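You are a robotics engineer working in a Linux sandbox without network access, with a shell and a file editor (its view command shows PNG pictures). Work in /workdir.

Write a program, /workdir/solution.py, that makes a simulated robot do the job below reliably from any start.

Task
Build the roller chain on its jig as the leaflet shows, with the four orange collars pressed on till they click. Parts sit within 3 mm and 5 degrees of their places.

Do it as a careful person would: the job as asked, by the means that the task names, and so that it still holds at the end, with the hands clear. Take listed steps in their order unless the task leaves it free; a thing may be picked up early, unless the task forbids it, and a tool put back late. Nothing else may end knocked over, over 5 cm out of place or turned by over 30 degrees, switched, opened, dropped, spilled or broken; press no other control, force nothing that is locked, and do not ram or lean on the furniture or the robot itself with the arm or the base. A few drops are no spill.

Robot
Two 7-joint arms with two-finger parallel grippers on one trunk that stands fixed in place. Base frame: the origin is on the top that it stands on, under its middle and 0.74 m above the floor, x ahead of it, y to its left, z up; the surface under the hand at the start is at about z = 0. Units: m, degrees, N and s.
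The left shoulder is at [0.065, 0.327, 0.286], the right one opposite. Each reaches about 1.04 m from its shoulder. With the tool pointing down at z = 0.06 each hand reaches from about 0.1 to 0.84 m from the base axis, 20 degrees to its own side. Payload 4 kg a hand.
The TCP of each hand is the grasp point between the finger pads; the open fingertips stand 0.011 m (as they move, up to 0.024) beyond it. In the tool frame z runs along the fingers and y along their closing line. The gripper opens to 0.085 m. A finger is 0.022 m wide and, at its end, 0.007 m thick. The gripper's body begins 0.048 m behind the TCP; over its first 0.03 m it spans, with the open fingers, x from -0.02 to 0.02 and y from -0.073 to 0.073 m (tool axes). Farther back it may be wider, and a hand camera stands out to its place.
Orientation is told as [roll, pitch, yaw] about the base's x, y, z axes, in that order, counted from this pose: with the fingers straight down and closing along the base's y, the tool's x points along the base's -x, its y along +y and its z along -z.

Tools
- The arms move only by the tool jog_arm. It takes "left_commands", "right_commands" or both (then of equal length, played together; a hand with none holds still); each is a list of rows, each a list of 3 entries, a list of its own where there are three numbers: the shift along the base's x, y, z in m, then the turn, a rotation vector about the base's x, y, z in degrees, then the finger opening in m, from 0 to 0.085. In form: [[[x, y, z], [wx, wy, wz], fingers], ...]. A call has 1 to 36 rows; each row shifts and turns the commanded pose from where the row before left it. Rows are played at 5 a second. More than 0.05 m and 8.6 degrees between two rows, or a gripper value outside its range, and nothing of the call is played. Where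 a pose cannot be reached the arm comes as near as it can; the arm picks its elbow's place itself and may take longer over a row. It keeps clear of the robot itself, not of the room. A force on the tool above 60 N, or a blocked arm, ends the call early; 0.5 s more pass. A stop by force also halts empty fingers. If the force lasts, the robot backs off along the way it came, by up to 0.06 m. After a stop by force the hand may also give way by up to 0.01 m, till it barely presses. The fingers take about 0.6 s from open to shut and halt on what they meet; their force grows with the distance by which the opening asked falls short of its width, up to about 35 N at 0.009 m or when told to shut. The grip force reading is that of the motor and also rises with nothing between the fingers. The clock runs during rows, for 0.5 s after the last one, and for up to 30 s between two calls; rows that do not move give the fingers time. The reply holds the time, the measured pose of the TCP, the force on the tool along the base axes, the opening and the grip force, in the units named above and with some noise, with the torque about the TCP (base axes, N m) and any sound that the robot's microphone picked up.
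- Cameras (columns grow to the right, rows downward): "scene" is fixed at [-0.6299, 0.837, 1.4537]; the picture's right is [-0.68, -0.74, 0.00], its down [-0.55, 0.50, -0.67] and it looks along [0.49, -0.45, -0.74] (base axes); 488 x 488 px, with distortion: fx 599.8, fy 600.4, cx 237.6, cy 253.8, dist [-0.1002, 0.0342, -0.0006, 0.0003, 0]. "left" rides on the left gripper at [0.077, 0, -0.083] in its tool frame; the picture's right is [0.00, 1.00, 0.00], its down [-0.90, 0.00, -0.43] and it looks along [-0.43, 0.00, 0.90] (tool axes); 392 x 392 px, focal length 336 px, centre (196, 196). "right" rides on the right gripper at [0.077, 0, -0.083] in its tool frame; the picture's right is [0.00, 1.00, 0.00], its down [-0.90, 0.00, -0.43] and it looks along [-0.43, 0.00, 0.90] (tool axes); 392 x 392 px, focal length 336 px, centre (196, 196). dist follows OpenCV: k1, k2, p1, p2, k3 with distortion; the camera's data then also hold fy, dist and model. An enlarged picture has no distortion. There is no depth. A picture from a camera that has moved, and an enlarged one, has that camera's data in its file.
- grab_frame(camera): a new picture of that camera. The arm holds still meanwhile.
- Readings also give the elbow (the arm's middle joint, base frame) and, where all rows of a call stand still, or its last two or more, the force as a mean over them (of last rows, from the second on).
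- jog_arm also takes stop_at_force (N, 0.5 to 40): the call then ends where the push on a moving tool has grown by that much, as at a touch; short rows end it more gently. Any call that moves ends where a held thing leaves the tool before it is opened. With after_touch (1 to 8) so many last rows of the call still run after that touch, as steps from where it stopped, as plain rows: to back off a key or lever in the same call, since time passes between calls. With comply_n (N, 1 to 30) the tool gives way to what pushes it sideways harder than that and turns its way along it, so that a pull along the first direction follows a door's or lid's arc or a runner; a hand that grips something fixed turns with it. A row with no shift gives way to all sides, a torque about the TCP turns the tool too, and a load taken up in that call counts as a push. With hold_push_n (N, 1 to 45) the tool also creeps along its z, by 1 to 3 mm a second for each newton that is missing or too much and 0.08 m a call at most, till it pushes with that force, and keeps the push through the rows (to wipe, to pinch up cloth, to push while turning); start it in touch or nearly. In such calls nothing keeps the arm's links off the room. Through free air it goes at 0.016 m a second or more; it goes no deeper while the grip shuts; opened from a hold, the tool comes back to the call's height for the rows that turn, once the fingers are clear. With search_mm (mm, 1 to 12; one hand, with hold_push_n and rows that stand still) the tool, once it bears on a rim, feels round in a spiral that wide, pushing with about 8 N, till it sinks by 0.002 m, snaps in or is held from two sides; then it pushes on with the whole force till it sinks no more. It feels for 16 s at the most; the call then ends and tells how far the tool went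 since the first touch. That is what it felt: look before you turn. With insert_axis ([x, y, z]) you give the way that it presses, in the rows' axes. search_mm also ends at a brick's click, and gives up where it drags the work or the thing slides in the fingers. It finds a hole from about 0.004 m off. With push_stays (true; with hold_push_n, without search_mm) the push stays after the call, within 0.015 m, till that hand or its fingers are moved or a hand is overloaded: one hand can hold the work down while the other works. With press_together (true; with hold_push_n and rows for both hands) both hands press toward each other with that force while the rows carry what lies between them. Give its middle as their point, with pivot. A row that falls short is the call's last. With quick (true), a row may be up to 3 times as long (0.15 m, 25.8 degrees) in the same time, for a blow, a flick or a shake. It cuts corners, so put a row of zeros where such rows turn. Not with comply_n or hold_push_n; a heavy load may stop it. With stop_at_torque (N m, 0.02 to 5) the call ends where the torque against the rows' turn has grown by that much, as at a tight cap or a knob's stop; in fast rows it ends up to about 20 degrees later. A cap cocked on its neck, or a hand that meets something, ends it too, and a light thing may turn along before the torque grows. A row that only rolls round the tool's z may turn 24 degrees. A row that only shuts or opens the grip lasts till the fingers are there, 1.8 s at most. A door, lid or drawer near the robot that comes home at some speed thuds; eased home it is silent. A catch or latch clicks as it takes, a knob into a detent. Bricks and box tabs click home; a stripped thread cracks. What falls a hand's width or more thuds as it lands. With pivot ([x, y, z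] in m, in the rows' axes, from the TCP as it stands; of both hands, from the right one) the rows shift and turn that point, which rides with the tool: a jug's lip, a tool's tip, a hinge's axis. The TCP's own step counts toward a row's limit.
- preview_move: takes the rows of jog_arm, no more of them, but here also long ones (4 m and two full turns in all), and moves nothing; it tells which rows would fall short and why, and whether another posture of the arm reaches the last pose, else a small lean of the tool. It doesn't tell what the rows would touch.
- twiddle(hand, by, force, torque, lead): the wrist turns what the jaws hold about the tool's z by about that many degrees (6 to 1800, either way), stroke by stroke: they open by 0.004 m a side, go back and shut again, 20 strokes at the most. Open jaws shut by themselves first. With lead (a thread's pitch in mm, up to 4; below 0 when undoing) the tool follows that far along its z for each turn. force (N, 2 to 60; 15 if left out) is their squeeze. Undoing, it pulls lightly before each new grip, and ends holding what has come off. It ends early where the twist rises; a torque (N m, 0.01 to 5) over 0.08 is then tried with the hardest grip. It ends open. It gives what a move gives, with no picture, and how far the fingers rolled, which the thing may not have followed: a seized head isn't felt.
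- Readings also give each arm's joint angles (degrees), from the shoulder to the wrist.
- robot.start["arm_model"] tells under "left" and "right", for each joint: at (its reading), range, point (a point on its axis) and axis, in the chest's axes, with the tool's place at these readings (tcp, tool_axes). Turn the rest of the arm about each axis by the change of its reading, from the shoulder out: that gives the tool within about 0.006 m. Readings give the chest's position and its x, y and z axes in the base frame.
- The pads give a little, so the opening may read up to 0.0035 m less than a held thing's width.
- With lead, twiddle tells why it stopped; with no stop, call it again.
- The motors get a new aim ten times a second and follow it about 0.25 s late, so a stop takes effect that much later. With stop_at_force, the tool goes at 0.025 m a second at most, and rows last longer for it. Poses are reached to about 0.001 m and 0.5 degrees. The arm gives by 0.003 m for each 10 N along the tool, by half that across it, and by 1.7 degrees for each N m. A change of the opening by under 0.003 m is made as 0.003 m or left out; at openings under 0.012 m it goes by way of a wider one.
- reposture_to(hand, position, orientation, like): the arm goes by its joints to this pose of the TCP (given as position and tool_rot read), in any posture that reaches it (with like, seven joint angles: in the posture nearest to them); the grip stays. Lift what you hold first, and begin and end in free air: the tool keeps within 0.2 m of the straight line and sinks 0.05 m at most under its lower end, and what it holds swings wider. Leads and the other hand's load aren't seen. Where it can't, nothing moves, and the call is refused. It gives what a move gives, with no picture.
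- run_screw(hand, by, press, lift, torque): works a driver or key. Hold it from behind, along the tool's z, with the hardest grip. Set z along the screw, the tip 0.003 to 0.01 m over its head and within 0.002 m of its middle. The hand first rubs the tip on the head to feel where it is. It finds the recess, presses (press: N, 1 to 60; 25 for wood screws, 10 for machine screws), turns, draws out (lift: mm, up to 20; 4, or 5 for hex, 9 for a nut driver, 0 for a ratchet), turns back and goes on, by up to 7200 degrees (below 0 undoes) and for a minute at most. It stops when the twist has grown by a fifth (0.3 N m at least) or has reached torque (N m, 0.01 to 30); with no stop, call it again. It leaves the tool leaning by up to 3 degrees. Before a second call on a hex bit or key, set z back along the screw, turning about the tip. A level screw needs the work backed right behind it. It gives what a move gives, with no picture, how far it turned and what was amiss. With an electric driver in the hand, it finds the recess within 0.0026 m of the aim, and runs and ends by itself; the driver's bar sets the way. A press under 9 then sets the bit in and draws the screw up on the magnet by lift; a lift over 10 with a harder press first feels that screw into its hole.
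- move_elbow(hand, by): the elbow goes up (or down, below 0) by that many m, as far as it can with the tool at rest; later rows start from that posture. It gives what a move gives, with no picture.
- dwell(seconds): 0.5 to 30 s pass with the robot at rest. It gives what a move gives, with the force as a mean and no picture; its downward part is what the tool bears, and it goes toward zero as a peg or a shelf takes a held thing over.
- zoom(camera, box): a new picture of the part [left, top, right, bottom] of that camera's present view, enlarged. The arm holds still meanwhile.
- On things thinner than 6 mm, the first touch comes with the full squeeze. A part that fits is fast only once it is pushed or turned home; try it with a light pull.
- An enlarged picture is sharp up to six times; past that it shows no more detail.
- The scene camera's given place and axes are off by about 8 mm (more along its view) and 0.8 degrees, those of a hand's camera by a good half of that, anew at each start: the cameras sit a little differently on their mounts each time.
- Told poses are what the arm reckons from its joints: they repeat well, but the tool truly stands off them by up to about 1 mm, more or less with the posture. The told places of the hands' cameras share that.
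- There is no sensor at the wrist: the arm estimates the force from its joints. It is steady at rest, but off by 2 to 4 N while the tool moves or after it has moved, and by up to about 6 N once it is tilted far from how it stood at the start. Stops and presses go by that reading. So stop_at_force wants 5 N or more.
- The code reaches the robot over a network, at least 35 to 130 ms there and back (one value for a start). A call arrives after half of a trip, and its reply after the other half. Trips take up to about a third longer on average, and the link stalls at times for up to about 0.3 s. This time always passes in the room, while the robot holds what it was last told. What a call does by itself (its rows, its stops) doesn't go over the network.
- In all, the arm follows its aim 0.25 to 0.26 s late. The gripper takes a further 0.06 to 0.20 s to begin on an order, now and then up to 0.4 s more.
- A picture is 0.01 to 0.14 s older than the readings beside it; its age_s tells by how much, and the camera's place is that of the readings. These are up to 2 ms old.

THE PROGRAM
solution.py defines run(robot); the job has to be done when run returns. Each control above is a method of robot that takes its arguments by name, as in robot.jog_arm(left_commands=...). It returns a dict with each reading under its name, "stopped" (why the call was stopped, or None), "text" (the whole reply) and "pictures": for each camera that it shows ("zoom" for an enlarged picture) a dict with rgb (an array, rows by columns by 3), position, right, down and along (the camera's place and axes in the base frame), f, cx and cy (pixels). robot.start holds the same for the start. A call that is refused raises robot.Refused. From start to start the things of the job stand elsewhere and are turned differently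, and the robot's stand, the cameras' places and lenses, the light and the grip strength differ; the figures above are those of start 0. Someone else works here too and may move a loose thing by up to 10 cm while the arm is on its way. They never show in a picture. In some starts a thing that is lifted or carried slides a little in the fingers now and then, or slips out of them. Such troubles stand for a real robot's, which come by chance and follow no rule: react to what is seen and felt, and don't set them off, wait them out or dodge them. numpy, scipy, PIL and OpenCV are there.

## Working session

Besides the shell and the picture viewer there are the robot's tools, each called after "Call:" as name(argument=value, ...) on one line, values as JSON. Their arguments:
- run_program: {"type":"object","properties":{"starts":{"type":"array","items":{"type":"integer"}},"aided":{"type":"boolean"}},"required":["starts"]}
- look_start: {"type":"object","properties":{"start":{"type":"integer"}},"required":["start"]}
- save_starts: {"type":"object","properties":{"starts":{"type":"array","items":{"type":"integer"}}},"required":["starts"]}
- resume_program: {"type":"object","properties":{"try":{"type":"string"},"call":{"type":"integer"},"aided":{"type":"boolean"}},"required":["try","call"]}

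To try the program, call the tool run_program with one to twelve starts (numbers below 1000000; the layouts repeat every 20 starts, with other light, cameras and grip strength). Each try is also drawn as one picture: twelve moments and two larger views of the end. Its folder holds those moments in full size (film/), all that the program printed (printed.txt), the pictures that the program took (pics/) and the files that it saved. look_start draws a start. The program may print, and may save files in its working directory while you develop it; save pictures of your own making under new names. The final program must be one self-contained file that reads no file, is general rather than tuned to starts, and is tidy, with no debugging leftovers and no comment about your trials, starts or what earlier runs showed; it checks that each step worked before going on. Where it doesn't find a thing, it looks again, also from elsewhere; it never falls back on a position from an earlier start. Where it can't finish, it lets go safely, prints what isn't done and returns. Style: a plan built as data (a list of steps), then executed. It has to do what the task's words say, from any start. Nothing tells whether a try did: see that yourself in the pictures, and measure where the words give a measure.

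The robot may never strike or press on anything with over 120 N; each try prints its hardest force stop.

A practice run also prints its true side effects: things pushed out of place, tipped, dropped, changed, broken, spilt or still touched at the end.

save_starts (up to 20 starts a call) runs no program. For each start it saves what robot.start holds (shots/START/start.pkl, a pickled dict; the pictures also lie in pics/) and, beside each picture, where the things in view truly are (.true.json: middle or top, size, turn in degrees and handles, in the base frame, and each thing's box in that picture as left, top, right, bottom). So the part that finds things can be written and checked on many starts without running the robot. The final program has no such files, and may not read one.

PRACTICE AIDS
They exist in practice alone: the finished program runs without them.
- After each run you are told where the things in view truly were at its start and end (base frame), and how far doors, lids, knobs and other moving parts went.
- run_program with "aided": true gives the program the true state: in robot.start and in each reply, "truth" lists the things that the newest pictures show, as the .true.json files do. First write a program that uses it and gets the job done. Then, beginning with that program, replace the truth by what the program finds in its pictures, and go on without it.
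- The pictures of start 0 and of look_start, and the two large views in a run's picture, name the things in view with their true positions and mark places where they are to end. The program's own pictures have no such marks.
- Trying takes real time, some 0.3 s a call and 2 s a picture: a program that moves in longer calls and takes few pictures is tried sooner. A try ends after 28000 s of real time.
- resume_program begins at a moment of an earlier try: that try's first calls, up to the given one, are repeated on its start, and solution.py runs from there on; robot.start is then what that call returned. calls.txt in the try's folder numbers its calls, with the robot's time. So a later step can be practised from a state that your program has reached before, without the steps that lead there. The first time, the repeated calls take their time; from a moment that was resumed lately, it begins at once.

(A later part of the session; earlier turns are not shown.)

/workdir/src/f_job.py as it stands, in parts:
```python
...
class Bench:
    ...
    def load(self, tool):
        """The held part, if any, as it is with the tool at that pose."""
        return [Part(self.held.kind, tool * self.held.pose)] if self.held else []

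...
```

```bash
cd /workdir; cat body_drop.py; for s in 22 24 25 27; do echo == $s; grep -E "DROP|CLOSE|TROUBLE|RETRY|miss |blocked|>" runs/019_start$s/log.txt | grep -v gripped | cut -c1-260 | head -70; done
```

```text
def run(robot):
    robot = Spy(robot)
    job = Job(robot)
    rng = np.random.default_rng(int(abs(robot.start['left_joint angles'][0] * 10 + robot.start['right_joint angles'][1] * 1000)))
    job.prepare()
    save_state(job, 0)
    job.lacking = lambda kind: 0
    for index in (0, 15, 11, 6, 4, 1, 16, 12, 7, 2, 13):
        step = PLAN[index]
        job.seating = lambda side, step, held: (0, None)
        job.tried = []
        try:
            log('STEP', step.name)
            job.fetch(step)
            arm = job.arm
            kind = step.kind
            share = rng.uniform(0.1, 1.0)
            goal = arm.aim.position * (1 - share) + share * job.jig((rng.uniform(-0.1, 0.1), 0, 0.05))
            aims = [job.above(Aim(goal, arm.aim.yaw + dy, lean), job.ceiling) for dy in (0, 45, -45, 90, -90, 180) for lean in ((30, -30, 40) if kind in (PIN, PEG, COLLAR) else (0, 10, -10))]
            aim = min(aims, key=lambda a: strain(arm.side, a))
            if kind is LINK: aim = job.above(aim._replace(roll=50), job.ceiling)
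            if kind is LINK and strain(arm.side, aim) > 20: aim = job.above(aim._replace(roll=-50), job.ceiling)
            job.travel(aim)
            arm.set_grip(0.06); job.held = None
            job.travel(job.above(arm.aim._replace(lean=0, roll=0), 0.12)) if strain(arm.side, arm.aim._replace(lean=0, roll=0)) < 20 else None
            arm.grip = WIDE_OPEN
            over = job.overhead(*aim.position[:2], 0.3)
            if clearance(hand(over.pose, WIDE_OPEN), job.stand) < 0.02: over = job.overhead(*aim.position[:2], HIGH + 0.115)
            job.travel(over)
            views = arm.quarters()
            ts = [t for v in views for t in (_N['truth'] or []) if t['name'] == NAME[kind]]
            log('DROP', kind.name, mm(aim.position), 'views', views[0].n, sorted(ts, key=lambda t: apart(t['centre'], aim.position))[:1])
            if ts:
                t = min(ts, key=lambda t: apart(t['centre'], aim.position))
                arm.grip = kind.opening
                for lean in (45, 0):
                    aims = [Aim(np.array(t['centre']), yaw, lean) for yaw in range(0, 360, 30)]
                    aims = [job.above(a.shifted(-0.008 * a.pose.R[:, 2]), job.ceiling) for a in aims]
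                    aim = min(aims, key=lambda a: strain(arm.side, a) + 100 * (clearance(hand(a.pose, 0.06), job.stand) < 0.02))
                    if strain(arm.side, aim) < 20:
                        job.travel(aim)
                        v = arm.look_at([Body(Shape([block(-10, 10, 25 if kind is not COLLAR else 10)]), Pose(t['centre']))], 0.012)
                        log('CLOSE', v.n)
        except Trouble as t:
            log('TROUBLE', t)
            job.held = None
            job.arm.set_grip(0.06)
            job.back_off()
            try:
                job.arm.go(job.arm.aim.at_height(HIGH)); job.arm.reposture(PARKS[job.arm.side])
            except Exception as e: log('X', e)
== 22
[c64   v34   118.2]   grasp 0.2 left <[306.0, 614.2, 53.4] y105.0 l0.0 r0.0>
[c79   v40   175.2] DROP pin [281.2, 380.3, 127.0] views 36 [{'name': 'chain pin', 'centre': [0.285, 0.362, 0.024], 'size': [0.019, 0.019, 0.048], 'yaw': -168.0, 'tilt': 90, 'foot_top_z': [0.011, 0.037]}]
[c81   v41   183.1] CLOSE 40
[c81   v41   183.1]   grasp 0.1 left <[342.3, 549.8, 64.8] y90.0 l0.0 r0.0>
[c82   v41   185.7]    > jog_arm None | left hand out of reach, approached as far as the arm can: row 6 (row 6: joint 1, 7 at its end (1 is at the shoulder); short by 0.011 m and 0.0 degrees) [339.9, 538.2, 107.6]
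[c82   v41   185.7]    miss 11.8 <[339.9, 538.2, 107.6] y90.1 l-0.3 r0.2> <[342.3, 549.8, 106.9] y90.0 l0.0 r0.0>
[c83   v41   186.5]    > jog_arm None | left hand out of reach, approached as far as the arm can: row 1 (row 1: joint 1, 7 at its end (1 is at the shoulder); short by 0.008 m and 1.0 degrees) [341.4, 541.2, 108.8]
[c83   v41   186.5]    miss 8.8 <[341.4, 541.2, 108.8] y90.1 l-0.3 r0.2> <[342.3, 549.8, 106.9] y90.0 l0.0 r0.0>
[c84   v41   188.2]    > jog_arm None | left hand out of reach, approached as far as the arm can: row 1 (row 1: joint 1, 7 at its end (1 is at the shoulder); short by 0.007 m and 0.0 degrees) [341.8, 543.5, 108.6]
[c84   v41   188.2]    miss 6.5 <[341.8, 543.5, 108.6] y90.0 l-0.6 r0.7> <[342.3, 549.8, 106.9] y90.0 l0.0 r0.0>
[c84   v41   188.2] TROUBLE the left arm does not reach its place
[c89   v41   204.0]   grasp 0.4 left <[256.3, 637.2, 35.6] y-120.0 l0.0 r0.0>
[c104  v47   230.8] DROP collar [269.5, 273.6, 111.3] views 43 [{'name': 'snap collar', 'centre': [0.213, 0.225, 0.005], 'size': [0.02, 0.02, 0.009], 'yaw': 37.0, 'tilt': 0, 'foot_top_z': [0.0, 0.009]}]
[c104  v47   230.8]   grasp 0.4 left <[348.3, -38.8, 26.3] y85.2 l0.0 r0.0>
[c119  v53   254.6] DROP inner link [318.2, 30.6, 116.7] views 49 [{'name': 'inner link', 'centre': [0.279, 0.029, 0.025], 'size': [0.078, 0.028, 0.031], 'yaw': -93.0, 'tilt': 164, 'foot_top_z': [0.0, 0.051]}]
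[c121  v54   258.7] CLOSE 53
[c123  v55   261.5] CLOSE 54
[c123  v55   261.5]   grasp 1.3 left <[191.6, -52.6, 40.6] y120.8 l0.0 r0.0>
[c138  v61   283.4] DROP outer plate [218.9, 37.5, 107.4] views 57 [{'name': 'outer plate', 'centre': [0.217, 0.036, 0.002], 'size': [0.078, 0.028, 0.004], 'yaw': -59.0, 'tilt': 0, 'foot_top_z': [0.0, 0.004]}]
[c140  v62   287.9] CLOSE 61
[c142  v63   290.7] CLOSE 62
[c142  v63   290.7]   grasp 1.1 left <[284.0, 566.8, 53.4] y-15.0 l0.0 r0.0>
[c159  v69   327.5] DROP pin [272.9, 286.5, 127.2] views 65 [{'name': 'chain pin', 'centre': [0.29, 0.274, 0.026], 'size': [0.019, 0.019, 0.048], 'yaw': -9.0, 'tilt': 94, 'foot_top_z': [0.012, 0.039]}]
[c161  v70   331.0] CLOSE 69
[c161  v70   331.0]   grasp 0.4 left <[342.3, 549.8, 64.8] y90.0 l0.0 r0.0>
[c176  v76   357.6] DROP peg [315.0, 415.3, 129.9] views 72 [{'name': 'carrier peg', 'centre': [0.313, 0.487, 0.04], 'size': [0.015, 0.015, 0.053], 'yaw': 65.0, 'tilt': 0, 'foot_top_z': [0.013, 0.066]}]
[c178  v77   365.8] CLOSE 76
[c178  v77   365.8]   grasp 3.5 left <[233.9, 591.2, 36.1] y120.0 l3.0 r0.0>
[c193  v83   391.2] DROP collar [248.3, 436.5, 111.9] views 79 [{'name': 'snap collar', 'centre': [0.212, 0.464, 0.015], 'size': [0.02, 0.02, 0.009], 'yaw': 68.0, 'tilt': 180, 'foot_top_z': [0.01, 0.019]}]
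[c193  v83   391.2]   grasp 1.8 left <[365.5, -154.1, 24.4] y-106.3 l0.0 r0.0>
[c208  v89   419.6] DROP inner link [323.2, 21.6, 116.7] views 85 [{'name': 'inner link', 'centre': [0.324, 0.005, 0.018], 'size': [0.078, 0.028, 0.031], 'yaw': -44.0, 'tilt': 74, 'foot_top_z': [0.0, 0.035]}]
[c210  v90   423.6] CLOSE 89
[c212  v91   426.7] CLOSE 90
[c212  v91   426.7]   grasp 4.1 left <[261.9, 519.8, 53.4] y-15.0 l0.0 r0.0>
[c221  v93   448.4]    > jog_arm None | left hand out of reach, approached as far as the arm can: row 7 (row 7: joint 1 at its end (1 is at the shoulder); short by 0.013 m and 7.0 degrees) [264.9, 471.2, 127.4]
[c221  v93   448.4]    miss 48.8 <[264.9, 471.2, 127.4] y-37.7 l-14.9 r0.2> <[265.7, 422.4, 126.3] y-60.0 l-30.0 r0.0>
[c222  v93   449.2]    > jog_arm None | left hand out of reach, approached as far as the arm can: row 1 (row 1: joint 1 at its end (1 is at the shoulder); short by 0.011 m and 6.0 degrees) [266.2, 470.2, 127.0]
[c222  v93   449.2]    miss 47.8 <[266.2, 470.2, 127.0] y-38.3 l-15.2 r0.6> <[265.7, 422.4, 126.3] y-60.0 l-30.0 r0.0>
[c223  v93   450.0]    > jog_arm None | left hand out of reach, approached as far as the arm can: row 1 (row 1: joint 1 at its end (1 is at the shoulder); short by 0.011 m and 6.0 degrees) [266.2, 469.6, 127.8]
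[c223  v93   450.0]    miss 47.2 <[266.2, 469.6, 127.8] y-38.8 l-15.3 r0.6> <[265.7, 422.4, 126.3] y-60.0 l-30.0 r0.0>
[c223  v93   450.0] TROUBLE the left arm does not reach its place
[c228  v93   462.0]   grasp 5.2 left <[213.4, 545.0, 36.7] y-120.0 l-6.0 r0.0>
[c242  v99   481.8] DROP collar [230.7, 424.4, 110.9] views 95 [{'name': 'snap collar', 'centre': [0.212, 0.464, 0.015], 'size': [0.02, 0.02, 0.009], 'yaw': 68.0, 'tilt': 180, 'foot_top_z': [0.01, 0.019]}]
== 24
[c65   v34   134.1]   grasp 0.7 left <[374.2, 415.4, 54.0] y-90.0 l0.0 r0.0>
[c80   v40   193.3] DROP pin [299.4, 92.1, 127.0] views 36 [{'name': 'chain pin', 'centre': [0.347, 0.078, 0.008], 'size': [0.019, 0.019, 0.048], 'yaw': 174.0, 'tilt': 94, 'foot_top_z': [-0.006, 0.021]}]
[c82   v41   200.3] CLOSE 40
[c84   v42   208.7] CLOSE 41
[c84   v42   208.7]   grasp 0.3 left <[401.3, 346.4, 64.6] y60.0 l0.0 r0.0>
[c93   v44   226.2]    > jog_arm None | heard: thud [338.4, 193.8, 129.1]
[c99   v48   232.1] DROP peg [338.5, 194.3, 129.6] views 44 [{'name': 'carrier peg', 'centre': [0.329, 0.179, 0.008], 'size': [0.015, 0.015, 0.053], 'yaw': -32.0, 'tilt': 90, 'foot_top_z': [-0.001, 0.016]}]
[c101  v49   235.8] CLOSE 48
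[c103  v50   239.2] CLOSE 49
[c103  v50   239.2]   grasp 5.4 left <[329.1, 445.2, 36.1] y-165.0 l-3.0 r0.0>
[c118  v56   267.8] DROP collar [303.7, 256.8, 111.6] views 52 [{'name': 'snap collar', 'centre': [0.31, 0.247, 0.015], 'size': [0.02, 0.02, 0.009], 'yaw': 60.0, 'tilt': 180, 'foot_top_z': [0.01, 0.019]}]
[c120  v57   271.9] CLOSE 56
[c120  v57   271.9]   grasp 1.9 left <[334.9, -228.8, 25.0] y63.8 l0.0 r0.0>
[c121  v57   275.0]    > jog_arm None | left hand out of reach, approached as far as the arm can: row 6 (row 6: joint 1 at its end (1 is at the shoulder); short by 0.031 m and 0.0 degrees) [320.4, 61.4, 105.6]
[c121  v57   275.0]    miss 290.5 <[320.4, 61.4, 105.6] y61.5 l0.0 r0.0> <[334.9, -228.8, 106.0] y63.8 l0.0 r0.0>
[c122  v57   275.9]    > jog_arm None | left hand out of reach, approached as far as the arm can: row 1 (row 1: joint 1 at its end (1 is at the shoulder); short by 0.04 m and 0.0 degrees) [321.4, 60.2, 106.0]
[c122  v57   275.9]    miss 289.3 <[321.4, 60.2, 106.0] y61.4 l0.2 r-0.4> <[334.9, -228.8, 106.0] y63.8 l0.0 r0.0>
[c123  v57   276.8]    > jog_arm None | left hand out of reach, approached as far as the arm can: row 1 (row 1: joint 1 at its end (1 is at the shoulder); short by 0.04 m and 0.0 degrees) [322.1, 59.2, 106.7]
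[c123  v57   276.8]    miss 288.2 <[322.1, 59.2, 106.7] y62.0 l0.2 r-0.4> <[334.9, -228.8, 106.0] y63.8 l0.0 r0.0>
[c123  v57   276.8] TROUBLE the left arm does not reach its place
[c128  v57   293.7]   grasp 19.0 right <[246.2, -244.3, 40.0] y-88.4 l-18.0 r0.0>
[c144  v63   319.9] DROP outer plate [263.5, -25.1, 116.1] views 59 [{'name': 'outer plate', 'centre': [0.216, -0.025, 0.002], 'size': [0.078, 0.028, 0.004], 'yaw': -89.0, 'tilt': 0, 'foot_top_z': [0.0, 0.004]}]
[c146  v64   324.3] CLOSE 63
[c148  v65   332.1] CLOSE 64
[c148  v65   332.1]   grasp 2.5 right <[289.2, 284.0, 53.4] y135.0 l0.0 r0.0>
[c163  v71   358.4] DROP pin [276.3, 121.9, 126.5] views 67 [{'name': 'chain pin', 'centre': [0.255, 0.099, 0.026], 'size': [0.019, 0.019, 0.048], 'yaw': 173.0, 'tilt': 94, 'foot_top_z': [0.012, 0.039]}]
[c165  v72   362.9] CLOSE 71
[c167  v73   366.3] CLOSE 72
[c167  v73   366.3]   grasp 3.6 left <[363.1, 287.5, 64.9] y-120.0 l0.0 r0.0>
[c183  v79   401.0] DROP peg [296.5, 31.3, 130.4] views 75 [{'name': 'carrier peg', 'centre': [0.286, -0.047, 0.026], 'size': [0.015, 0.015, 0.053], 'yaw': 104.0, 'tilt': 90, 'foot_top_z': [0.017, 0.034]}]
[c185  v80   405.7] CLOSE 79
[c187  v81   409.1] CLOSE 80
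[c187  v81   409.1]   grasp 7.6 left <[301.9, 401.7, 36.3] y-165.0 l-6.0 r0.0>
[c202  v87   438.6] DROP collar [279.4, 128.0, 110.3] views 83 [{'name': 'snap collar', 'centre': [0.314, 0.084, 0.01], 'size': [0.02, 0.02, 0.009], 'yaw': -55.0, 'tilt': 90, 'foot_top_z': [-0.003, 0.022]}]
[c204  v88   447.6] CLOSE 87
[c206  v89   455.4] CLOSE 88
[c206  v89   455.4]   grasp 2.2 left <[334.9, -228.8, 25.0] y63.8 l0.0 r0.0>
[c209  v90   460.7]    miss 2.5 <[335.3, -228.2, 72.5] y64.0 l0.1 r0.0> <[334.5, -229.6, 70.5] y64.0 l0.0 r0.0>
[c222  v95   481.1] DROP inner link [279.5, 26.2, 116.7] views 91 [{'name': 'inner link', 'centre': [0.272, 0.047, 0.032], 'size': [0.078, 0.028, 0.031], 'yaw': -119.0, 'tilt': 90, 'foot_top_z': [0.018, 0.046]}]
[c224  v96   485.7] CLOSE 95
[c226  v97   488.7] CLOSE 96
[c226  v97   488.7]   grasp 3.1 left <[345.9, 371.6, 53.5] y60.0 l0.0 r0.0>
[c241  v103  513.1] DROP pin [275.9, 118.7, 127.5] views 99 [{'name': 'chain pin', 'centre': [0.255, 0.099, 0.026], 'size': [0.019, 0.019, 0.048], 'yaw': 173.0, 'tilt': 94, 'foot_top_z': [0.012, 0.039]}]
[c243  v104  517.8] CLOSE 103
[c243  v104  517.8]   grasp 8.3 right <[243.2, 313.9, 35.6] y165.0 l0.0 r0.0>
[c259  v110  553.2] DROP collar [259.4, 82.6, 111.1] views 106 [{'name': 'snap collar', 'centre': [0.318, 0.074, 0.01], 'size': [0.02, 0.02, 0.009], 'yaw': 114.0, 'tilt': 90, 'foot_top_z': [-0.004, 0.024]}]
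[c261  v111  557.8] CLOSE 110
[c263  v112  561.2] CLOSE 111
== 25
[c1    v0      1.8]    > jog_arm None | head pan, tilt: [26.5, 53.2] [67.4, 805.3, 370.2]
[c2    v0      3.5]    > jog_arm None | head pan, tilt: [26.5, 53.2] [376.5, 9.5, 369.7]
[c3    v0      7.7]    > reposture_to None | head pan, tilt: [26.5, 53.2] [376.5, 9.5, 369.6]
[c4    v0     14.4]    > reposture_to None | head pan, tilt: [26.5, 53.2] [330.1, -580.3, 339.6]
[c5    v0     19.4]    > jog_arm None | head pan, tilt: [26.5, 53.2] [330.1, -34.1, 346.8]
[c10   v4     22.6]    > jog_arm None | head pan, tilt: [26.5, 53.2] [329.9, -333.5, 347.0]
[c15   v8     27.9]    > jog_arm None | head pan, tilt: [26.5, 53.2] [329.8, -580.2, 339.9]
[c16   v8     31.6]    > jog_arm None | head pan, tilt: [26.5, 53.2] [330.0, 266.2, 346.3]
[c21   v12    34.9]    > jog_arm None | head pan, tilt: [26.5, 53.2] [329.4, 566.6, 345.8]
[c26   v16    39.4]    > jog_arm None | head pan, tilt: [26.5, 53.2] [330.1, 581.1, 340.0]
[c27   v16    45.0]    > jog_arm None | head pan, tilt: [26.5, 53.2] [270.7, 215.8, 104.7]
[c29   v17    48.2]    > jog_arm None | head pan, tilt: [26.5, 53.2] [271.3, 215.6, 104.3]
[c31   v18    51.7]    > jog_arm None | head pan, tilt: [26.5, 53.2] [271.4, 215.4, 104.4]
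[c33   v19    54.3]    > jog_arm None | head pan, tilt: [26.5, 53.2] [270.7, 215.6, 99.9]
[c35   v20    57.0]    > jog_arm None | head pan, tilt: [26.5, 53.2] [270.9, 215.9, 219.4]
[c37   v21    59.6]    > jog_arm None | head pan, tilt: [26.5, 53.2] [270.5, 215.8, 104.5]
[c39   v22    62.8]    > jog_arm None | head pan, tilt: [26.5, 53.2] [270.6, 215.6, 104.7]
[c41   v23    71.2]    > jog_arm None | head pan, tilt: [26.5, 53.2] [329.7, -579.8, 339.4]
[c42   v23    79.1]    > jog_arm None | head pan, tilt: [26.5, 53.2] [270.6, 220.4, 105.4]
[c43   v23    80.0]    > jog_arm None | head pan, tilt: [26.5, 53.2] [270.5, 220.4, 105.4]
[c45   v24    83.5]    > jog_arm None | head pan, tilt: [26.5, 53.2] [270.5, 220.5, 105.4]
[c47   v25    86.1]    > jog_arm None | head pan, tilt: [26.5, 53.2] [270.2, 220.6, 100.3]
[c49   v26    89.5]    > jog_arm None | head pan, tilt: [26.5, 53.2] [270.6, 220.5, 220.6]
[c51   v27    92.8]    > jog_arm None | head pan, tilt: [26.5, 53.2] [270.7, 220.7, 105.2]
[c53   v28    96.2]    > jog_arm None | head pan, tilt: [26.5, 53.2] [270.4, 220.8, 105.4]
[c55   v29    99.5]    > jog_arm None | head pan, tilt: [26.5, 53.2] [270.8, 221.0, 104.9]
[c57   v30   102.7]    > jog_arm None | head pan, tilt: [26.5, 53.2] [270.4, 220.7, 104.9]
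[c59   v31   110.0]    > jog_arm None | head pan, tilt: [26.5, 53.2] [270.8, 419.4, 105.5]
[c61   v32   116.4]    > jog_arm None | head pan, tilt: [26.5, 53.2] [271.0, 420.1, 105.1]
[c62   v33   116.4]   grasp 0.0 left <[198.4, 743.3, 54.0] y-90.0 l0.0 r0.0>
[c63   v33   150.2]    > jog_arm None | head pan, tilt: [26.5, 53.2] [198.5, 743.8, 94.8]
[c65   v34   151.7]    > jog_arm None | head pan, tilt: [26.5, 53.2] [197.7, 743.3, 97.9]
[c67   v35   155.4]    > jog_arm None | head pan, tilt: [26.5, 53.2] [197.6, 743.6, 54.2]
[c68   v35   157.0]    > jog_arm None | head pan, tilt: [26.5, 53.2] [197.7, 743.6, 54.3]
[c69   v35   159.2]    > jog_arm None | head pan, tilt: [26.5, 53.2] [197.7, 742.8, 82.6]
[c70   v35   163.5]    > jog_arm None | head pan, tilt: [26.5, 53.2] [260.1, 376.7, 126.8]
[c71   v35   165.3]    > jog_arm None | head pan, tilt: [26.5, 53.2] [260.1, 376.7, 126.7]
[c72   v35   168.1]    > jog_arm None | head pan, tilt: [26.5, 53.2] [260.3, 376.7, 139.0]
[c73   v35   171.2]    > jog_arm None | head pan, tilt: [26.5, 53.2] [260.0, 342.9, 192.6]
[c77   v39   171.2] DROP pin [259.7, 376.4, 126.4] views 35 [{'name': 'chain pin', 'centre': [0.258, 0.395, 0.026], 'size': [0.019, 0.019, 0.048], 'yaw': 6.0, 'tilt': 94, 'foot_top_z': [0.012, 0.039]}]
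[c77   v39   171.2]   grasp 0.0 left <[304.7, 672.2, 64.8] y-90.0 l0.0 r0.0>
[c78   v39   175.5]    > jog_arm None | head pan, tilt: [26.5, 53.2] [304.9, 672.1, 94.6]
[c80   v40   177.0]    > jog_arm None | head pan, tilt: [26.5, 53.2] [304.4, 671.7, 106.1]
[c82   v41   180.5]    > jog_arm None | head pan, tilt: [26.5, 53.2] [304.6, 672.2, 65.8]
[c83   v41   182.1]    > jog_arm None | head pan, tilt: [26.5, 53.2] [304.6, 672.2, 65.7]
[c84   v41   184.2]    > jog_arm None | head pan, tilt: [26.5, 53.2] [304.7, 672.1, 93.4]
[c85   v41   187.0]    > jog_arm None | head pan, tilt: [26.5, 53.2] [288.6, 544.6, 131.2]
[c86   v41   188.6]    > jog_arm None | head pan, tilt: [26.5, 53.2] / heard: thud [288.6, 544.6, 131.2]
[c87   v41   190.9]    > jog_arm None | head pan, tilt: [26.5, 53.2] [289.5, 544.8, 139.4]
[c88   v41   193.7]    > jog_arm None | head pan, tilt: [26.5, 53.2] [288.7, 511.3, 192.6]
[c92   v45   193.7] DROP peg [288.9, 545.0, 130.7] views 41 [{'name': 'carrier peg', 'centre': [0.289, 0.578, 0.017], 'size': [0.015, 0.015, 0.053], 'yaw': -180.0, 'tilt': 90, 'foot_top_z': [0.008, 0.027]}]
[c93   v45   198.0]    > jog_arm None | head pan, tilt: [26.5, 53.2] [293.8, 574.8, 99.7]
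[c94   v46   198.0] CLOSE 45
[c95   v46   205.5]    > jog_arm None | head pan, tilt: [26.5, 53.2] [288.5, 578.3, 108.2]
[c96   v47   205.5] CLOSE 46
[c96   v47   205.5]   grasp 2.6 left <[199.2, 625.6, 35.4] y150.0 l0.0 r0.0>
[c97   v47   208.4]    > jog_arm None | head pan, tilt: [26.5, 53.2] [198.8, 625.3, 107.6]
[c99   v48   210.5]    > jog_arm None | head pan, tilt: [26.5, 53.2] [198.8, 624.9, 59.5]
[c101  v49   213.2]    > jog_arm None | head pan, tilt: [26.5, 53.2] [198.4, 625.4, 36.0]
[c102  v49   214.8]    > jog_arm None | head pan, tilt: [26.5, 53.2] [198.5, 625.4, 36.2]
[c103  v49   216.9]    > jog_arm None | head pan, tilt: [26.5, 53.2] [198.4, 625.2, 64.3]
[c104  v49   220.0]    > jog_arm None | head pan, tilt: [26.5, 53.2] [240.7, 475.0, 111.5]
[c105  v49   221.6]    > jog_arm None | head pan, tilt: [26.5, 53.2] [240.7, 475.0, 111.5]
[c106  v49   224.1]    > jog_arm None | head pan, tilt: [26.5, 53.2] [240.5, 475.1, 138.9]
[c107  v49   226.9]    > jog_arm None | head pan, tilt: [26.5, 53.2] [211.5, 491.2, 192.1]
[c111  v53   226.9] DROP collar [240.7, 474.7, 111.6] views 49 [{'name': 'snap collar', 'centre': [0.174, 0.671, 0.015], 'size': [0.02, 0.02, 0.009], 'yaw': 118.0, 'tilt': 0, 'foot_top_z': [0.01, 0.019]}]
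[c112  v53   235.1]    > jog_arm None | head pan, tilt: [26.5, 53.2] [179.5, 670.5, 99.3]
[c113  v54   235.1] CLOSE 53
[c114  v54   238.2]    > jog_arm None | head pan, tilt: [26.5, 53.2] [173.9, 670.9, 105.9]
[c115  v55   238.2] CLOSE 54
== 27
[c65   v34   131.9]   grasp 0.7 left <[361.5, 448.8, 53.9] y-90.0 l0.0 r0.0>
[c80   v40   190.8] DROP pin [276.4, 86.7, 125.6] views 36 [{'name': 'chain pin', 'centre': [0.289, 0.097, 0.025], 'size': [0.019, 0.019, 0.048], 'yaw': -35.0, 'tilt': 94, 'foot_top_z': [0.011, 0.039]}]
[c82   v41   195.0] CLOSE 40
[c84   v42   198.1] CLOSE 41
[c84   v42   198.1]   grasp 0.3 left <[436.1, 345.0, 64.7] y60.0 l0.0 r0.0>
[c99   v48   220.7] DROP peg [340.5, 151.5, 128.8] views 44 [{'name': 'carrier peg', 'centre': [0.32, 0.121, 0.027], 'size': [0.015, 0.015, 0.053], 'yaw': -163.0, 'tilt': 180, 'foot_top_z': [0.0, 0.053]}]
[c101  v49   229.0] CLOSE 48
[c103  v50   237.2] CLOSE 49
[c103  v50   237.2]   grasp 6.1 right <[327.5, 286.6, 35.0] y150.0 l0.0 r0.0>
[c119  v56   272.0] DROP collar [294.5, 99.2, 110.5] views 52 [{'name': 'snap collar', 'centre': [0.314, 0.39, 0.015], 'size': [0.02, 0.02, 0.009], 'yaw': 98.0, 'tilt': 0, 'foot_top_z': [0.01, 0.019]}]
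[c121  v57   276.4] CLOSE 56
[c121  v57   276.4]   grasp 0.6 right <[514.1, -291.7, 23.5] y-119.0 l0.0 r0.0>
[c136  v63   301.7] DROP inner link [439.5, -189.5, 116.7] views 59 [{'name': 'inner link', 'centre': [0.37, -0.214, 0.015], 'size': [0.078, 0.028, 0.031], 'yaw': -105.0, 'tilt': 0, 'foot_top_z': [0.0, 0.031]}]
[c138  v64   305.0] CLOSE 63
[c140  v65   313.2] CLOSE 64
[c140  v65   313.2]   grasp 16.4 right <[232.6, -217.2, 40.8] y-85.1 l-15.0 r0.0>
[c155  v71   337.5] DROP outer plate [268.5, -29.2, 114.5] views 67 [{'name': 'outer plate', 'centre': [0.269, -0.028, 0.02], 'size': [0.078, 0.028, 0.004], 'yaw': -86.0, 'tilt': 0, 'foot_top_z': [0.018, 0.022]}]
[c157  v72   341.7] CLOSE 71
[c159  v73   345.0] CLOSE 72
[c159  v73   345.0]   grasp 3.7 left <[382.4, 294.2, 53.7] y-120.0 l0.0 r0.0>
[c169  v75   369.4]    > jog_arm None | heard: thud [337.1, 201.5, 127.1]
[c175  v79   378.7] DROP pin [335.9, 201.2, 126.6] views 75 [{'name': 'chain pin', 'centre': [0.34, 0.219, 0.008], 'size': [0.019, 0.019, 0.048], 'yaw': 154.0, 'tilt': 94, 'foot_top_z': [-0.006, 0.021]}]
[c177  v80   382.3] CLOSE 79
[c177  v80   382.3]   grasp 0.1 left <[426.8, 414.4, 64.7] y75.0 l0.0 r0.0>
[c192  v86   404.7] DROP peg [345.9, 211.1, 130.4] views 82 [{'name': 'carrier peg', 'centre': [0.32, 0.121, 0.027], 'size': [0.015, 0.015, 0.053], 'yaw': -163.0, 'tilt': 180, 'foot_top_z': [0.0, 0.053]}]
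[c194  v87   414.2] CLOSE 86
[c196  v88   422.6] CLOSE 87
[c196  v88   422.6]   grasp 6.4 left <[308.9, 442.1, 36.4] y-165.0 l-6.0 r0.0>
[c211  v94   450.4] DROP collar [291.9, 235.2, 111.8] views 90 [{'name': 'snap collar', 'centre': [0.252, 0.227, 0.005], 'size': [0.02, 0.02, 0.009], 'yaw': 117.0, 'tilt': 180, 'foot_top_z': [0.0, 0.009]}]
[c211  v94   450.4]   grasp 1.8 left <[366.5, -211.1, 25.3] y74.6 l0.0 r0.0>
[c212  v94   454.8]    > jog_arm None | left hand out of reach, approached as far as the arm can: row 9 (row 9: joint 1 at its end (1 is at the shoulder); short by 0.041 m and 2.0 degrees) [335.3, -8.8, 135.4]
[c212  v94   454.8]    miss 208.7 <[335.3, -8.8, 135.4] y81.0 l10.9 r0.1> <[366.5, -211.1, 94.8] y74.6 l0.0 r0.0>
[c213  v94   455.5]    > jog_arm None | left hand out of reach, approached as far as the arm can: row 1 (row 1: joint 1 at its end (1 is at the shoulder); short by 0.042 m and 3.0 degrees) [335.0, -8.4, 135.4]
[c213  v94   455.5]    miss 209.2 <[335.0, -8.4, 135.4] y80.9 l10.8 r0.1> <[366.5, -211.1, 94.8] y74.6 l0.0 r0.0>
[c214  v94   456.3]    > jog_arm None | left hand out of reach, approached as far as the arm can: row 1 (row 1: joint 1 at its end (1 is at the shoulder); short by 0.042 m and 3.0 degrees) [335.1, -8.4, 135.5]
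[c214  v94   456.3]    miss 209.2 <[335.1, -8.4, 135.5] y80.9 l10.8 r0.1> <[366.5, -211.1, 94.8] y74.6 l0.0 r0.0>
[c214  v94   456.3] TROUBLE the left arm does not reach its place
[c219  v94   472.9]   grasp 1.1 left <[368.3, 397.5, 53.8] y-120.0 l0.0 r0.0>
[c234  v100  499.2] DROP pin [313.1, 185.2, 126.7] views 96 [{'name': 'chain pin', 'centre': [0.33, 0.227, 0.008], 'size': [0.019, 0.019, 0.048], 'yaw': -43.0, 'tilt': 94, 'foot_top_z': [-0.006, 0.021]}]
[c236  v101  502.8] CLOSE 100
[c236  v101  502.8]   grasp 6.5 left <[322.7, 338.3, 36.1] y165.0 l-6.0 r0.0>
[c251  v107  527.1] DROP collar [309.2, 249.1, 111.4] views 103 [{'name': 'snap collar', 'centre': [0.252, 0.227, 0.005], 'size': [0.02, 0.02, 0.009], 'yaw': 117.0, 'tilt': 180, 'foot_top_z': [0.0, 0.009]}]
```

View /workdir/start0/pics/000_scene.png

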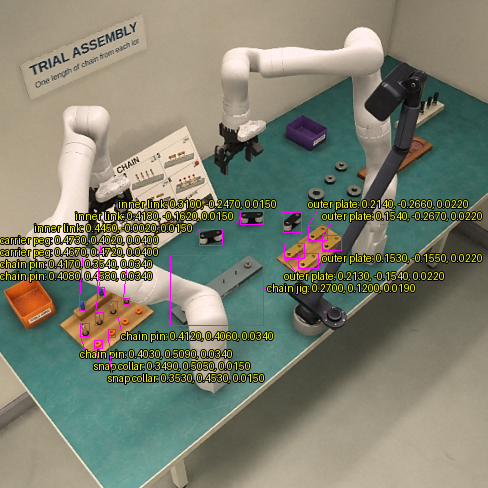

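```bash
cd /workdir; grep -v "head pan, tilt: \[26.5, 53.2\] \[" runs/019_start25/log.txt | tail -n +20| cut -c1-330 | grep -vE "found|pinpoint|gripped" | tail -40; grep -E "jig|mount" runs/019_start25/log.txt | cut -c1-200; ls runs/019_start25 | head -20; cat kin.py | head -60
```

```text
[c198  v81   417.7]    > jog_arm None | head pan, tilt: [26.5, 53.2] / hardest press of base, trunk or arm so far: 79 N / stops so far: 1 [179.5, 671.1, 99.5]
[c199  v82   417.7] CLOSE 81
[c200  v82   420.7]    > jog_arm None | head pan, tilt: [26.5, 53.2] / hardest press of base, trunk or arm so far: 79 N / stops so far: 1 [173.8, 671.0, 106.4]
[c201  v83   420.7] CLOSE 82
[c201  v83   420.7] STEP inner link 2-3
[c201  v83   420.7]   grasp 1.2 left <[533.7, 44.4, 24.1] y120.6 l0.0 r0.0>
[c201  v83   420.7]    route 2 25.0
[c202  v83   428.7]    > jog_arm None | head pan, tilt: [26.5, 53.2] / hardest press of base, trunk or arm so far: 79 N / stops so far: 1 [416.2, 44.7, 105.1]
[c203  v83   430.6]    > jog_arm None | head pan, tilt: [26.5, 53.2] / hardest press of base, trunk or arm so far: 79 N / stops so far: 1 [532.6, 44.5, 105.8]
[c205  v84   432.5]    > jog_arm None | head pan, tilt: [26.5, 53.2] / hardest press of base, trunk or arm so far: 79 N / stops so far: 1 [532.6, 45.5, 69.8]
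[c207  v85   436.2]    > jog_arm None | head pan, tilt: [26.5, 53.2] / hardest press of base, trunk or arm so far: 79 N / stops so far: 1 [533.0, 45.2, 25.3]
[c208  v85   437.8]    > jog_arm None | head pan, tilt: [26.5, 53.2] / hardest press of base, trunk or arm so far: 79 N / stops so far: 1 [533.2, 45.3, 26.0]
[c209  v85   439.9]    > jog_arm None | head pan, tilt: [26.5, 53.2] / hardest press of base, trunk or arm so far: 79 N / stops so far: 1 [532.7, 45.2, 53.0]
[c209  v85   439.9]    route 1 25.0
[c210  v85   444.9]    > jog_arm None | head pan, tilt: [26.5, 53.2] / hardest press of base, trunk or arm so far: 79 N / stops so far: 1 [285.8, 282.5, 117.6]
[c211  v85   446.5]    > jog_arm None | head pan, tilt: [26.5, 53.2] / hardest press of base, trunk or arm so far: 79 N / stops so far: 1 [285.8, 282.5, 117.6]
[c212  v85   449.4]    > jog_arm None | head pan, tilt: [26.5, 53.2] / hardest press of base, trunk or arm so far: 79 N / stops so far: 1 [285.7, 283.0, 139.4]
[c213  v85   452.6]    > jog_arm None | head pan, tilt: [26.5, 53.2] / hardest press of base, trunk or arm so far: 79 N / stops so far: 1 [286.6, 316.3, 192.5]
[c217  v89   452.6] DROP inner link [286.8, 283.0, 117.3] views 85 [{'name': 'inner link', 'centre': [0.266, 0.285, 0.032], 'size': [0.078, 0.028, 0.031], 'yaw': -145.0, 'tilt': 90, 'foot_top_z': [0.018, 0.046]}]
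[c217  v89   452.6] STEP pin 3
[c217  v89   452.6]   grasp 0.3 left <[222.9, 697.6, 53.8] y120.0 l0.0 r0.0>
[c218  v89   456.7]    > jog_arm None | head pan, tilt: [26.5, 53.2] / hardest press of base, trunk or arm so far: 79 N / stops so far: 1 [222.6, 697.5, 94.8]
[c220  v90   458.2]    > jog_arm None | head pan, tilt: [26.5, 53.2] / hardest press of base, trunk or arm so far: 79 N / stops so far: 1 [222.2, 696.3, 98.0]
[c222  v91   461.9]    > jog_arm None | head pan, tilt: [26.5, 53.2] / hardest press of base, trunk or arm so far: 79 N / stops so far: 1 [222.6, 696.4, 53.7]
[c223  v91   463.4]    > jog_arm None | head pan, tilt: [26.5, 53.2] / hardest press of base, trunk or arm so far: 79 N / stops so far: 1 [222.5, 696.5, 53.8]
[c224  v91   465.6]    > jog_arm None | head pan, tilt: [26.5, 53.2] / hardest press of base, trunk or arm so far: 79 N / stops so far: 1 [222.2, 696.4, 81.8]
[c225  v91   468.4]    > jog_arm None | head pan, tilt: [26.5, 53.2] / hardest press of base, trunk or arm so far: 79 N / stops so far: 1 [241.7, 549.7, 126.3]
[c226  v91   469.9]    > jog_arm None | head pan, tilt: [26.5, 53.2] / hardest press of base, trunk or arm so far: 79 N / stops so far: 1 [241.7, 549.7, 126.2]
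[c227  v91   472.3]    > jog_arm None | head pan, tilt: [26.5, 53.2] / hardest press of base, trunk or arm so far: 79 N / stops so far: 1 [241.7, 549.3, 139.3]
[c228  v91   479.4]    > jog_arm None | head pan, tilt: [26.5, 53.2] / hardest press of base, trunk or arm so far: 79 N / stops so far: 1 [259.0, 519.8, 191.1]
[c232  v95   479.4] DROP pin [241.7, 549.9, 126.3] views 91 [{'name': 'chain pin', 'centre': [0.247, 0.542, 0.013], 'size': [0.019, 0.019, 0.048], 'yaw': 38.0, 'tilt': 107, 'foot_top_z': [-0.006, 0.032]}]
[c233  v95   486.9]    > jog_arm None | head pan, tilt: [26.5, 53.2] / hardest press of base, trunk or arm so far: 79 N / stops so far: 1 [246.8, 542.2, 94.3]
[c234  v96   486.9] CLOSE 95
[c234  v96   486.9] STEP collar 3
[c234  v96   486.9] TROUBLE no collar is known that an arm can take
[c235  v96   488.5]    > jog_arm None | head pan, tilt: [26.5, 53.2] / hardest press of base, trunk or arm so far: 79 N / stops so far: 1 [246.7, 542.4, 94.3]
[c236  v96   489.5]    > jog_arm None | head pan, tilt: [26.5, 53.2] / hardest press of base, trunk or arm so far: 79 N / stops so far: 1 [246.7, 542.3, 94.3]
[c237  v96   491.0]    > jog_arm None | head pan, tilt: [26.5, 53.2] / hardest press of base, trunk or arm so far: 79 N / stops so far: 1 [246.8, 542.6, 101.8]
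[c238  v96   493.8]    > jog_arm None | head pan, tilt: [26.5, 53.2] / hardest press of base, trunk or arm so far: 79 N / stops so far: 1 [246.5, 541.6, 339.5]
[c239  v96   499.7]    > reposture_to None | head pan, tilt: [26.5, 53.2] / hardest press of base, trunk or arm so far: 79 N / stops so far: 1 [329.8, -579.7, 339.6]
[c25   v16    34.9] jig [270.8, 315.3, 0.0] 90.02421742952427 stand [405.0, 385.0, 0.0] -4.18491612511842
[c40   v23    62.8] mount right [-1.9, -1.0, 0.2] [-0.1321  0.1412  0.1158] jig [270.8, 319.5, -0.3] 89.81 [0.93 0.92 0.89 0.86 0.94 0.87 0.84]
[c62   v33   116.4] mount left [-1.4, -3.9, 7.8] [0.1453 0.2152 0.0314] jig [270.0, 320.0, -0.4] 90.0 [0.85 0.91 0.79 0.96 0.94 0.91 0.93 0.91 0.88 0.93]
calls.txt
film
film.png
log.txt
pics
printed.txt
solution.py
state_62.pkl
v000.pkl
v001.pkl
v002.pkl
v003.pkl
v004.pkl
v005.pkl
v006.pkl
v007.pkl
v008.pkl
v009.pkl
v010.pkl
v011.pkl
import numpy as np, pickle
from scipy.spatial.transform import Rotation as Rot
def fk(m, q):
    R = np.eye(3); t = np.zeros(3); pts = []; axs = []
    for p, a, q0, qi in zip(m['point'], m['axis'], m['at'], q):
        p = np.array(p); a = np.array(a) / np.linalg.norm(a)
        pts.append(R @ p + t); axs.append(R @ a)
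        Q = Rot.from_rotvec(a * np.radians(qi - q0)).as_matrix()
        t = R @ (p - Q @ p) + t; R = R @ Q
    return R @ np.array(m['tcp']) + t, R @ np.array(m['tool_axes']).T, np.array(pts), np.array(axs)
if __name__ == '__main__':
    np.set_printoptions(precision=4, suppress=True, linewidth=150)
    for s in (0, 3):
      st = pickle.load(open(f'shots/{s}/start.pkl', 'rb'))
      for h in ('left', 'right'):
        p, R, pts, axs = fk(st['arm_model'][h], [0] * 7)
        print(h, p, R.T.ravel()); 
        if s == 0: print(np.c_[pts, axs])
    for s in range(20):
      st = pickle.load(open(f'shots/{s}/start.pkl', 'rb'))
      print(s, st['left_joint angles'], st['right_joint angles'])
```

```bash
cd /workdir; grep -n -B8 -A6 "blocked" runs/019_start25/log.txt | cut -c1-400 | head -50; grep -E "^ *(17[0-9]|16[0-9]|15[0-9]|18[0-9])" runs/019_start25/calls.txt | cut -c1-200 | head -5; python3 - <<'E'
import pickle
st=pickle.load(open('/workdir/shots/0/start.pkl','rb'))
print(st['arm_model']['left'])
print(st['text'])
E
```

```text
162-[c167  v71   351.9]    > jog_arm None | head pan, tilt: [26.5, 53.2] [270.7, 733.4, 64.8]
163-[c167  v71   351.9]    gripped 14.9 28.0 [-0.5, -0.9, -0.8] miss [-0.2, -0.1, 0.1]
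164-[c168  v71   354.0]    > jog_arm None | head pan, tilt: [26.5, 53.2] [270.8, 733.1, 93.1]
165-[c169  v71   356.8]    > jog_arm None | head pan, tilt: [26.5, 53.2] [270.6, 670.4, 130.5]
166-[c170  v71   358.6]    > jog_arm None | head pan, tilt: [26.5, 53.2] [270.6, 670.5, 130.4]
167-[c171  v71   361.1]    > jog_arm None | head pan, tilt: [26.5, 53.2] [270.9, 669.5, 138.6]
168-[c172  v71   367.1]    > jog_arm None | head pan, tilt: [26.5, 53.2] [270.7, 635.9, 191.2]
169-[c176  v75   367.1] DROP peg [270.8, 669.9, 130.1] views 71 [{'name': 'carrier peg', 'centre': [0.289, 0.578, 0.017], 'size': [0.015, 0.015, 0.053], 'yaw': -180.0, 'tilt': 90, 'foot_top_z': [0.008, 0.027]}]
170:[c177  v75   369.9]    > jog_arm stopped in row 5 (left hand): the arm was blocked (forearm on something outside); the commanded pose is now the measured | the left forearm leant on something, up to 84 N / head pan, tilt: [26.5, 53.2] / hardest press of base, trunk or arm so far: 79 N / stops so far: 1 [284.5, 611.6, 160.5]
171:[c177  v75   369.9] TROUBLE the left arm was stopped: stopped in row 5 (left hand): the arm was blocked (forearm on something outside); the commanded pose is now the measured one
172-[c178  v75   371.4]    > jog_arm None | head pan, tilt: [26.5, 53.2] / hardest press of base, trunk or arm so far: 79 N / stops so far: 1 [284.6, 611.5, 160.6]
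173-[c179  v75   372.4]    > jog_arm None | head pan, tilt: [26.5, 53.2] / hardest press of base, trunk or arm so far: 79 N / stops so far: 1 [284.6, 611.5, 160.6]
174-[c180  v75   373.8]    > jog_arm None | head pan, tilt: [26.5, 53.2] / hardest press of base, trunk or arm so far: 79 N / stops so far: 1 [284.6, 611.5, 160.6]
175-[c181  v75   376.1]    > jog_arm None | head pan, tilt: [26.5, 53.2] / hardest press of base, trunk or arm so far: 79 N / stops so far: 1 [284.2, 611.1, 340.1]
176-[c182  v75   390.6]    > reposture_to None | head pan, tilt: [26.5, 53.2] / hardest press of base, trunk or arm so far: 79 N / stops so far: 1 [329.7, -579.8, 339.4]
177-[c182  v75   390.6] STEP collar 2
150 311.9 s jog_arm
151 311.9 s zoom
152 312.0 s zoom
153 312.1 s zoom
154 312.1 s zoom
{'at': [118.41, -41.97, 71.67, 93.4, 40.11, 99.49, 135.42], 'range': [[-175.0, 175.0], [-126.0, 126.0], [-175.0, 175.0], [2.0, 145.0], [-175.0, 175.0], [-117.0, 117.0], [-175.0, 175.0]], 'point': [[0.06, 0.33, -0.1283], [0.0647, 0.3274, 0.0], [0.1373, 0.4481, 0.1565], [0.2003, 0.5689, 0.3169], [0.343, 0.4218, 0.3555], [0.4174, 0.3485, 0.3731], [0.4175, 0.3484, 0.2056]], 'axis': [[0.0, 0.0, -1.0], [0.8796, -0.4758, 0.0], [0.3181, 0.5882, 0.7435], [0.6124, 0.4712, -0.6348], [0.7036, -0.691, 0.1658], [0.7006, 0.7135, 0.0007], [0.0011, -0.0001, -1.0]], 'slides': [False, False, False, False, False, False, False], 'tcp': [0.4177, 0.3484, 0.0636], 'tool_axes': [[-1.0, -0.0018, -0.0011], [-0.0018, 1.0, -0.0001], [0.0011, -0.0001, -1.0]]}
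clock: 0.0
left_position: [0.4175, 0.3482, 0.3494]
left_tool_rot: [0.0, -0.1, 0.1]
left_contact_force: [0.0, 0.0, 0.0]
left_moment: [0.0, 0.0, 0.0]
left_opening: 0.085
left_grasp_force: 0.1
left_joint angles: [118.4, -42.0, 71.7, 93.4, 40.1, 99.5, 135.4]
left_elbow: [0.1999, 0.5689, 0.6029]
right_position: [0.3722, -0.0573, 0.3342]
right_tool_rot: [0.0, 0.0, 0.0]
right_contact_force: [0.0, 0.0, 0.0]
right_moment: [0.0, 0.0, 0.0]
right_opening: 0.085
right_grasp_force: 0.0
right_joint angles: [32.4, 14.9, -11.4, 84.5, 3.0, 81.0, 136.0]
right_elbow: [0.153, -0.2769, 0.693]
chest position: [-0.0002, -0.0001, 0.2858]
chest axes: [[1.0, 0.0004, 0.0], [-0.0004, 1.0, 0.0], [0.0, 0.0, 1.0]]
```

View /workdir/runs/019_start25/film.png

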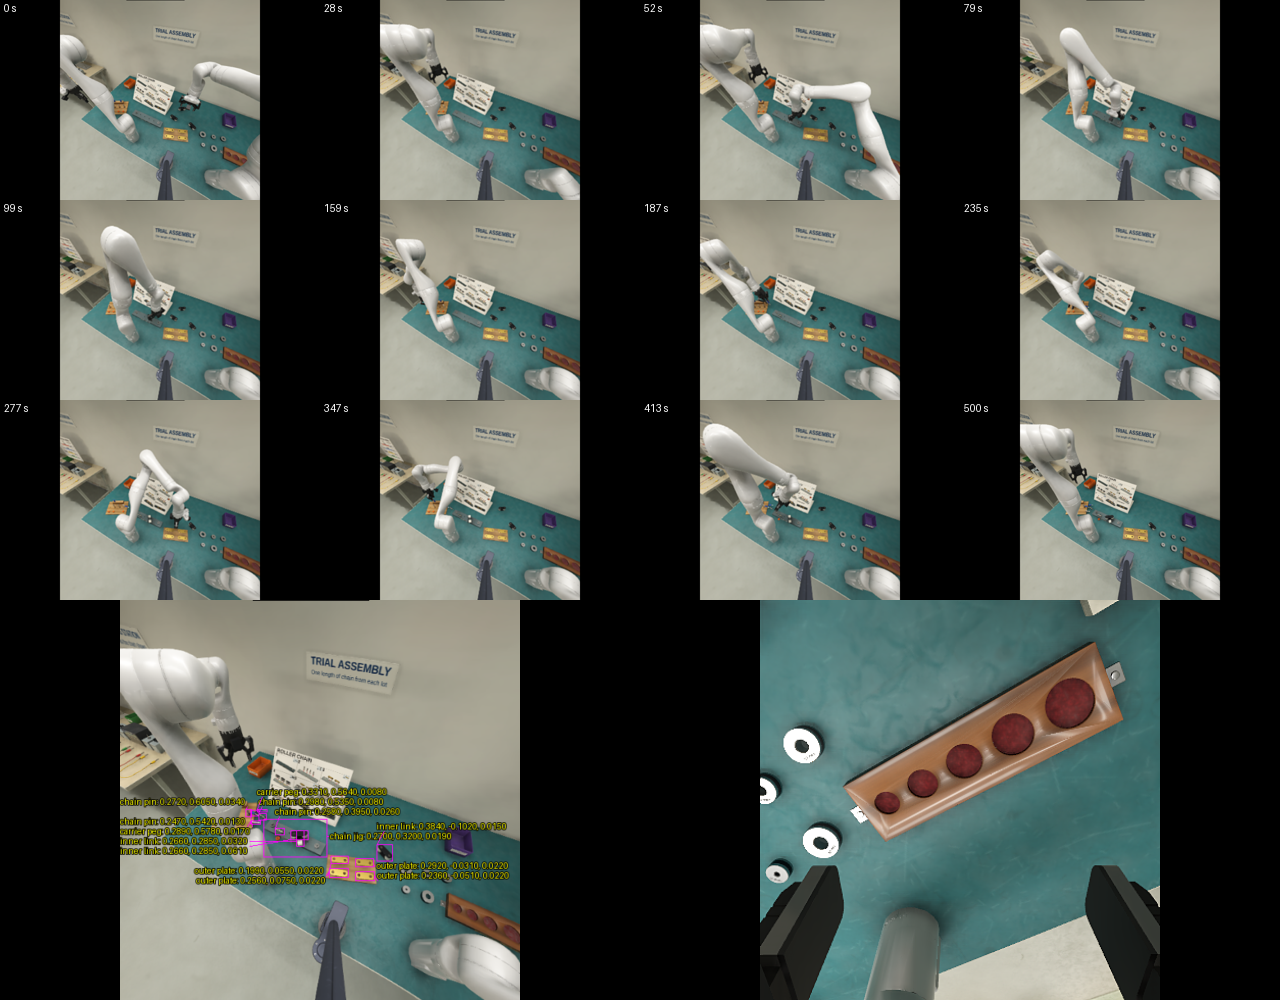

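```bash
cd /workdir; ls runs/019_start25/film; grep -nE "^\[c(14[0-9]|15[0-9]|16[0-9]) " runs/019_start25/log.txt | grep -E "grasp|STEP|TROUBLE|miss|route" | cut -c1-200; python3 - <<'E'
from PIL import Image
import glob
f=sorted(glob.glob('/workdir/runs/019_start25/film/*'))
print(f)
E
```

```text
00_0s.png
01_28s.png
02_52s.png
03_79s.png
04_99s.png
05_159s.png
06_187s.png
07_235s.png
08_277s.png
09_347s.png
10_413s.png
11_500s.png
139:[c145  v63   299.5]    gripped 12.0 27.0 [-0.5, 0.0, -0.5] miss [-0.3, -0.3, 0.7]
148:[c156  v68   319.9]    route 10 25.0
151:[c158  v68   330.2]    miss 166.6 <[345.1, 564.4, 264.0] y-130.6 l45.0 r0.4> <[298.0, 535.0, 106.9] y120.0 l0.0 r0.0>
155:[c161  v69   342.7] STEP peg 4
156:[c161  v69   342.7]   grasp 0.0 left <[271.4, 734.0, 64.8] y120.0 l0.0 r0.0>
163:[c167  v71   351.9]    gripped 14.9 28.0 [-0.5, -0.9, -0.8] miss [-0.2, -0.1, 0.1]
['/workdir/runs/019_start25/film/00_0s.png', '/workdir/runs/019_start25/film/01_28s.png', '/workdir/runs/019_start25/film/02_52s.png', '/workdir/runs/019_start25/film/03_79s.png', '/workdir/runs/019_start25/film/04_99s.png', '/workdir/runs/019_start25/film/05_159s.png', '/workdir/runs/019_start25/film/06_187s.png', '/workdir/runs/019_start25/film/07_235s.png', '/workdir/runs/019_start25/film/08_277s.png', '/workdir/runs/019_start25/film/09_347s.png', '/workdir/runs/019_start25/film/10_413s.png', '/workdir/runs/019_start25/film/11_500s.png']
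```

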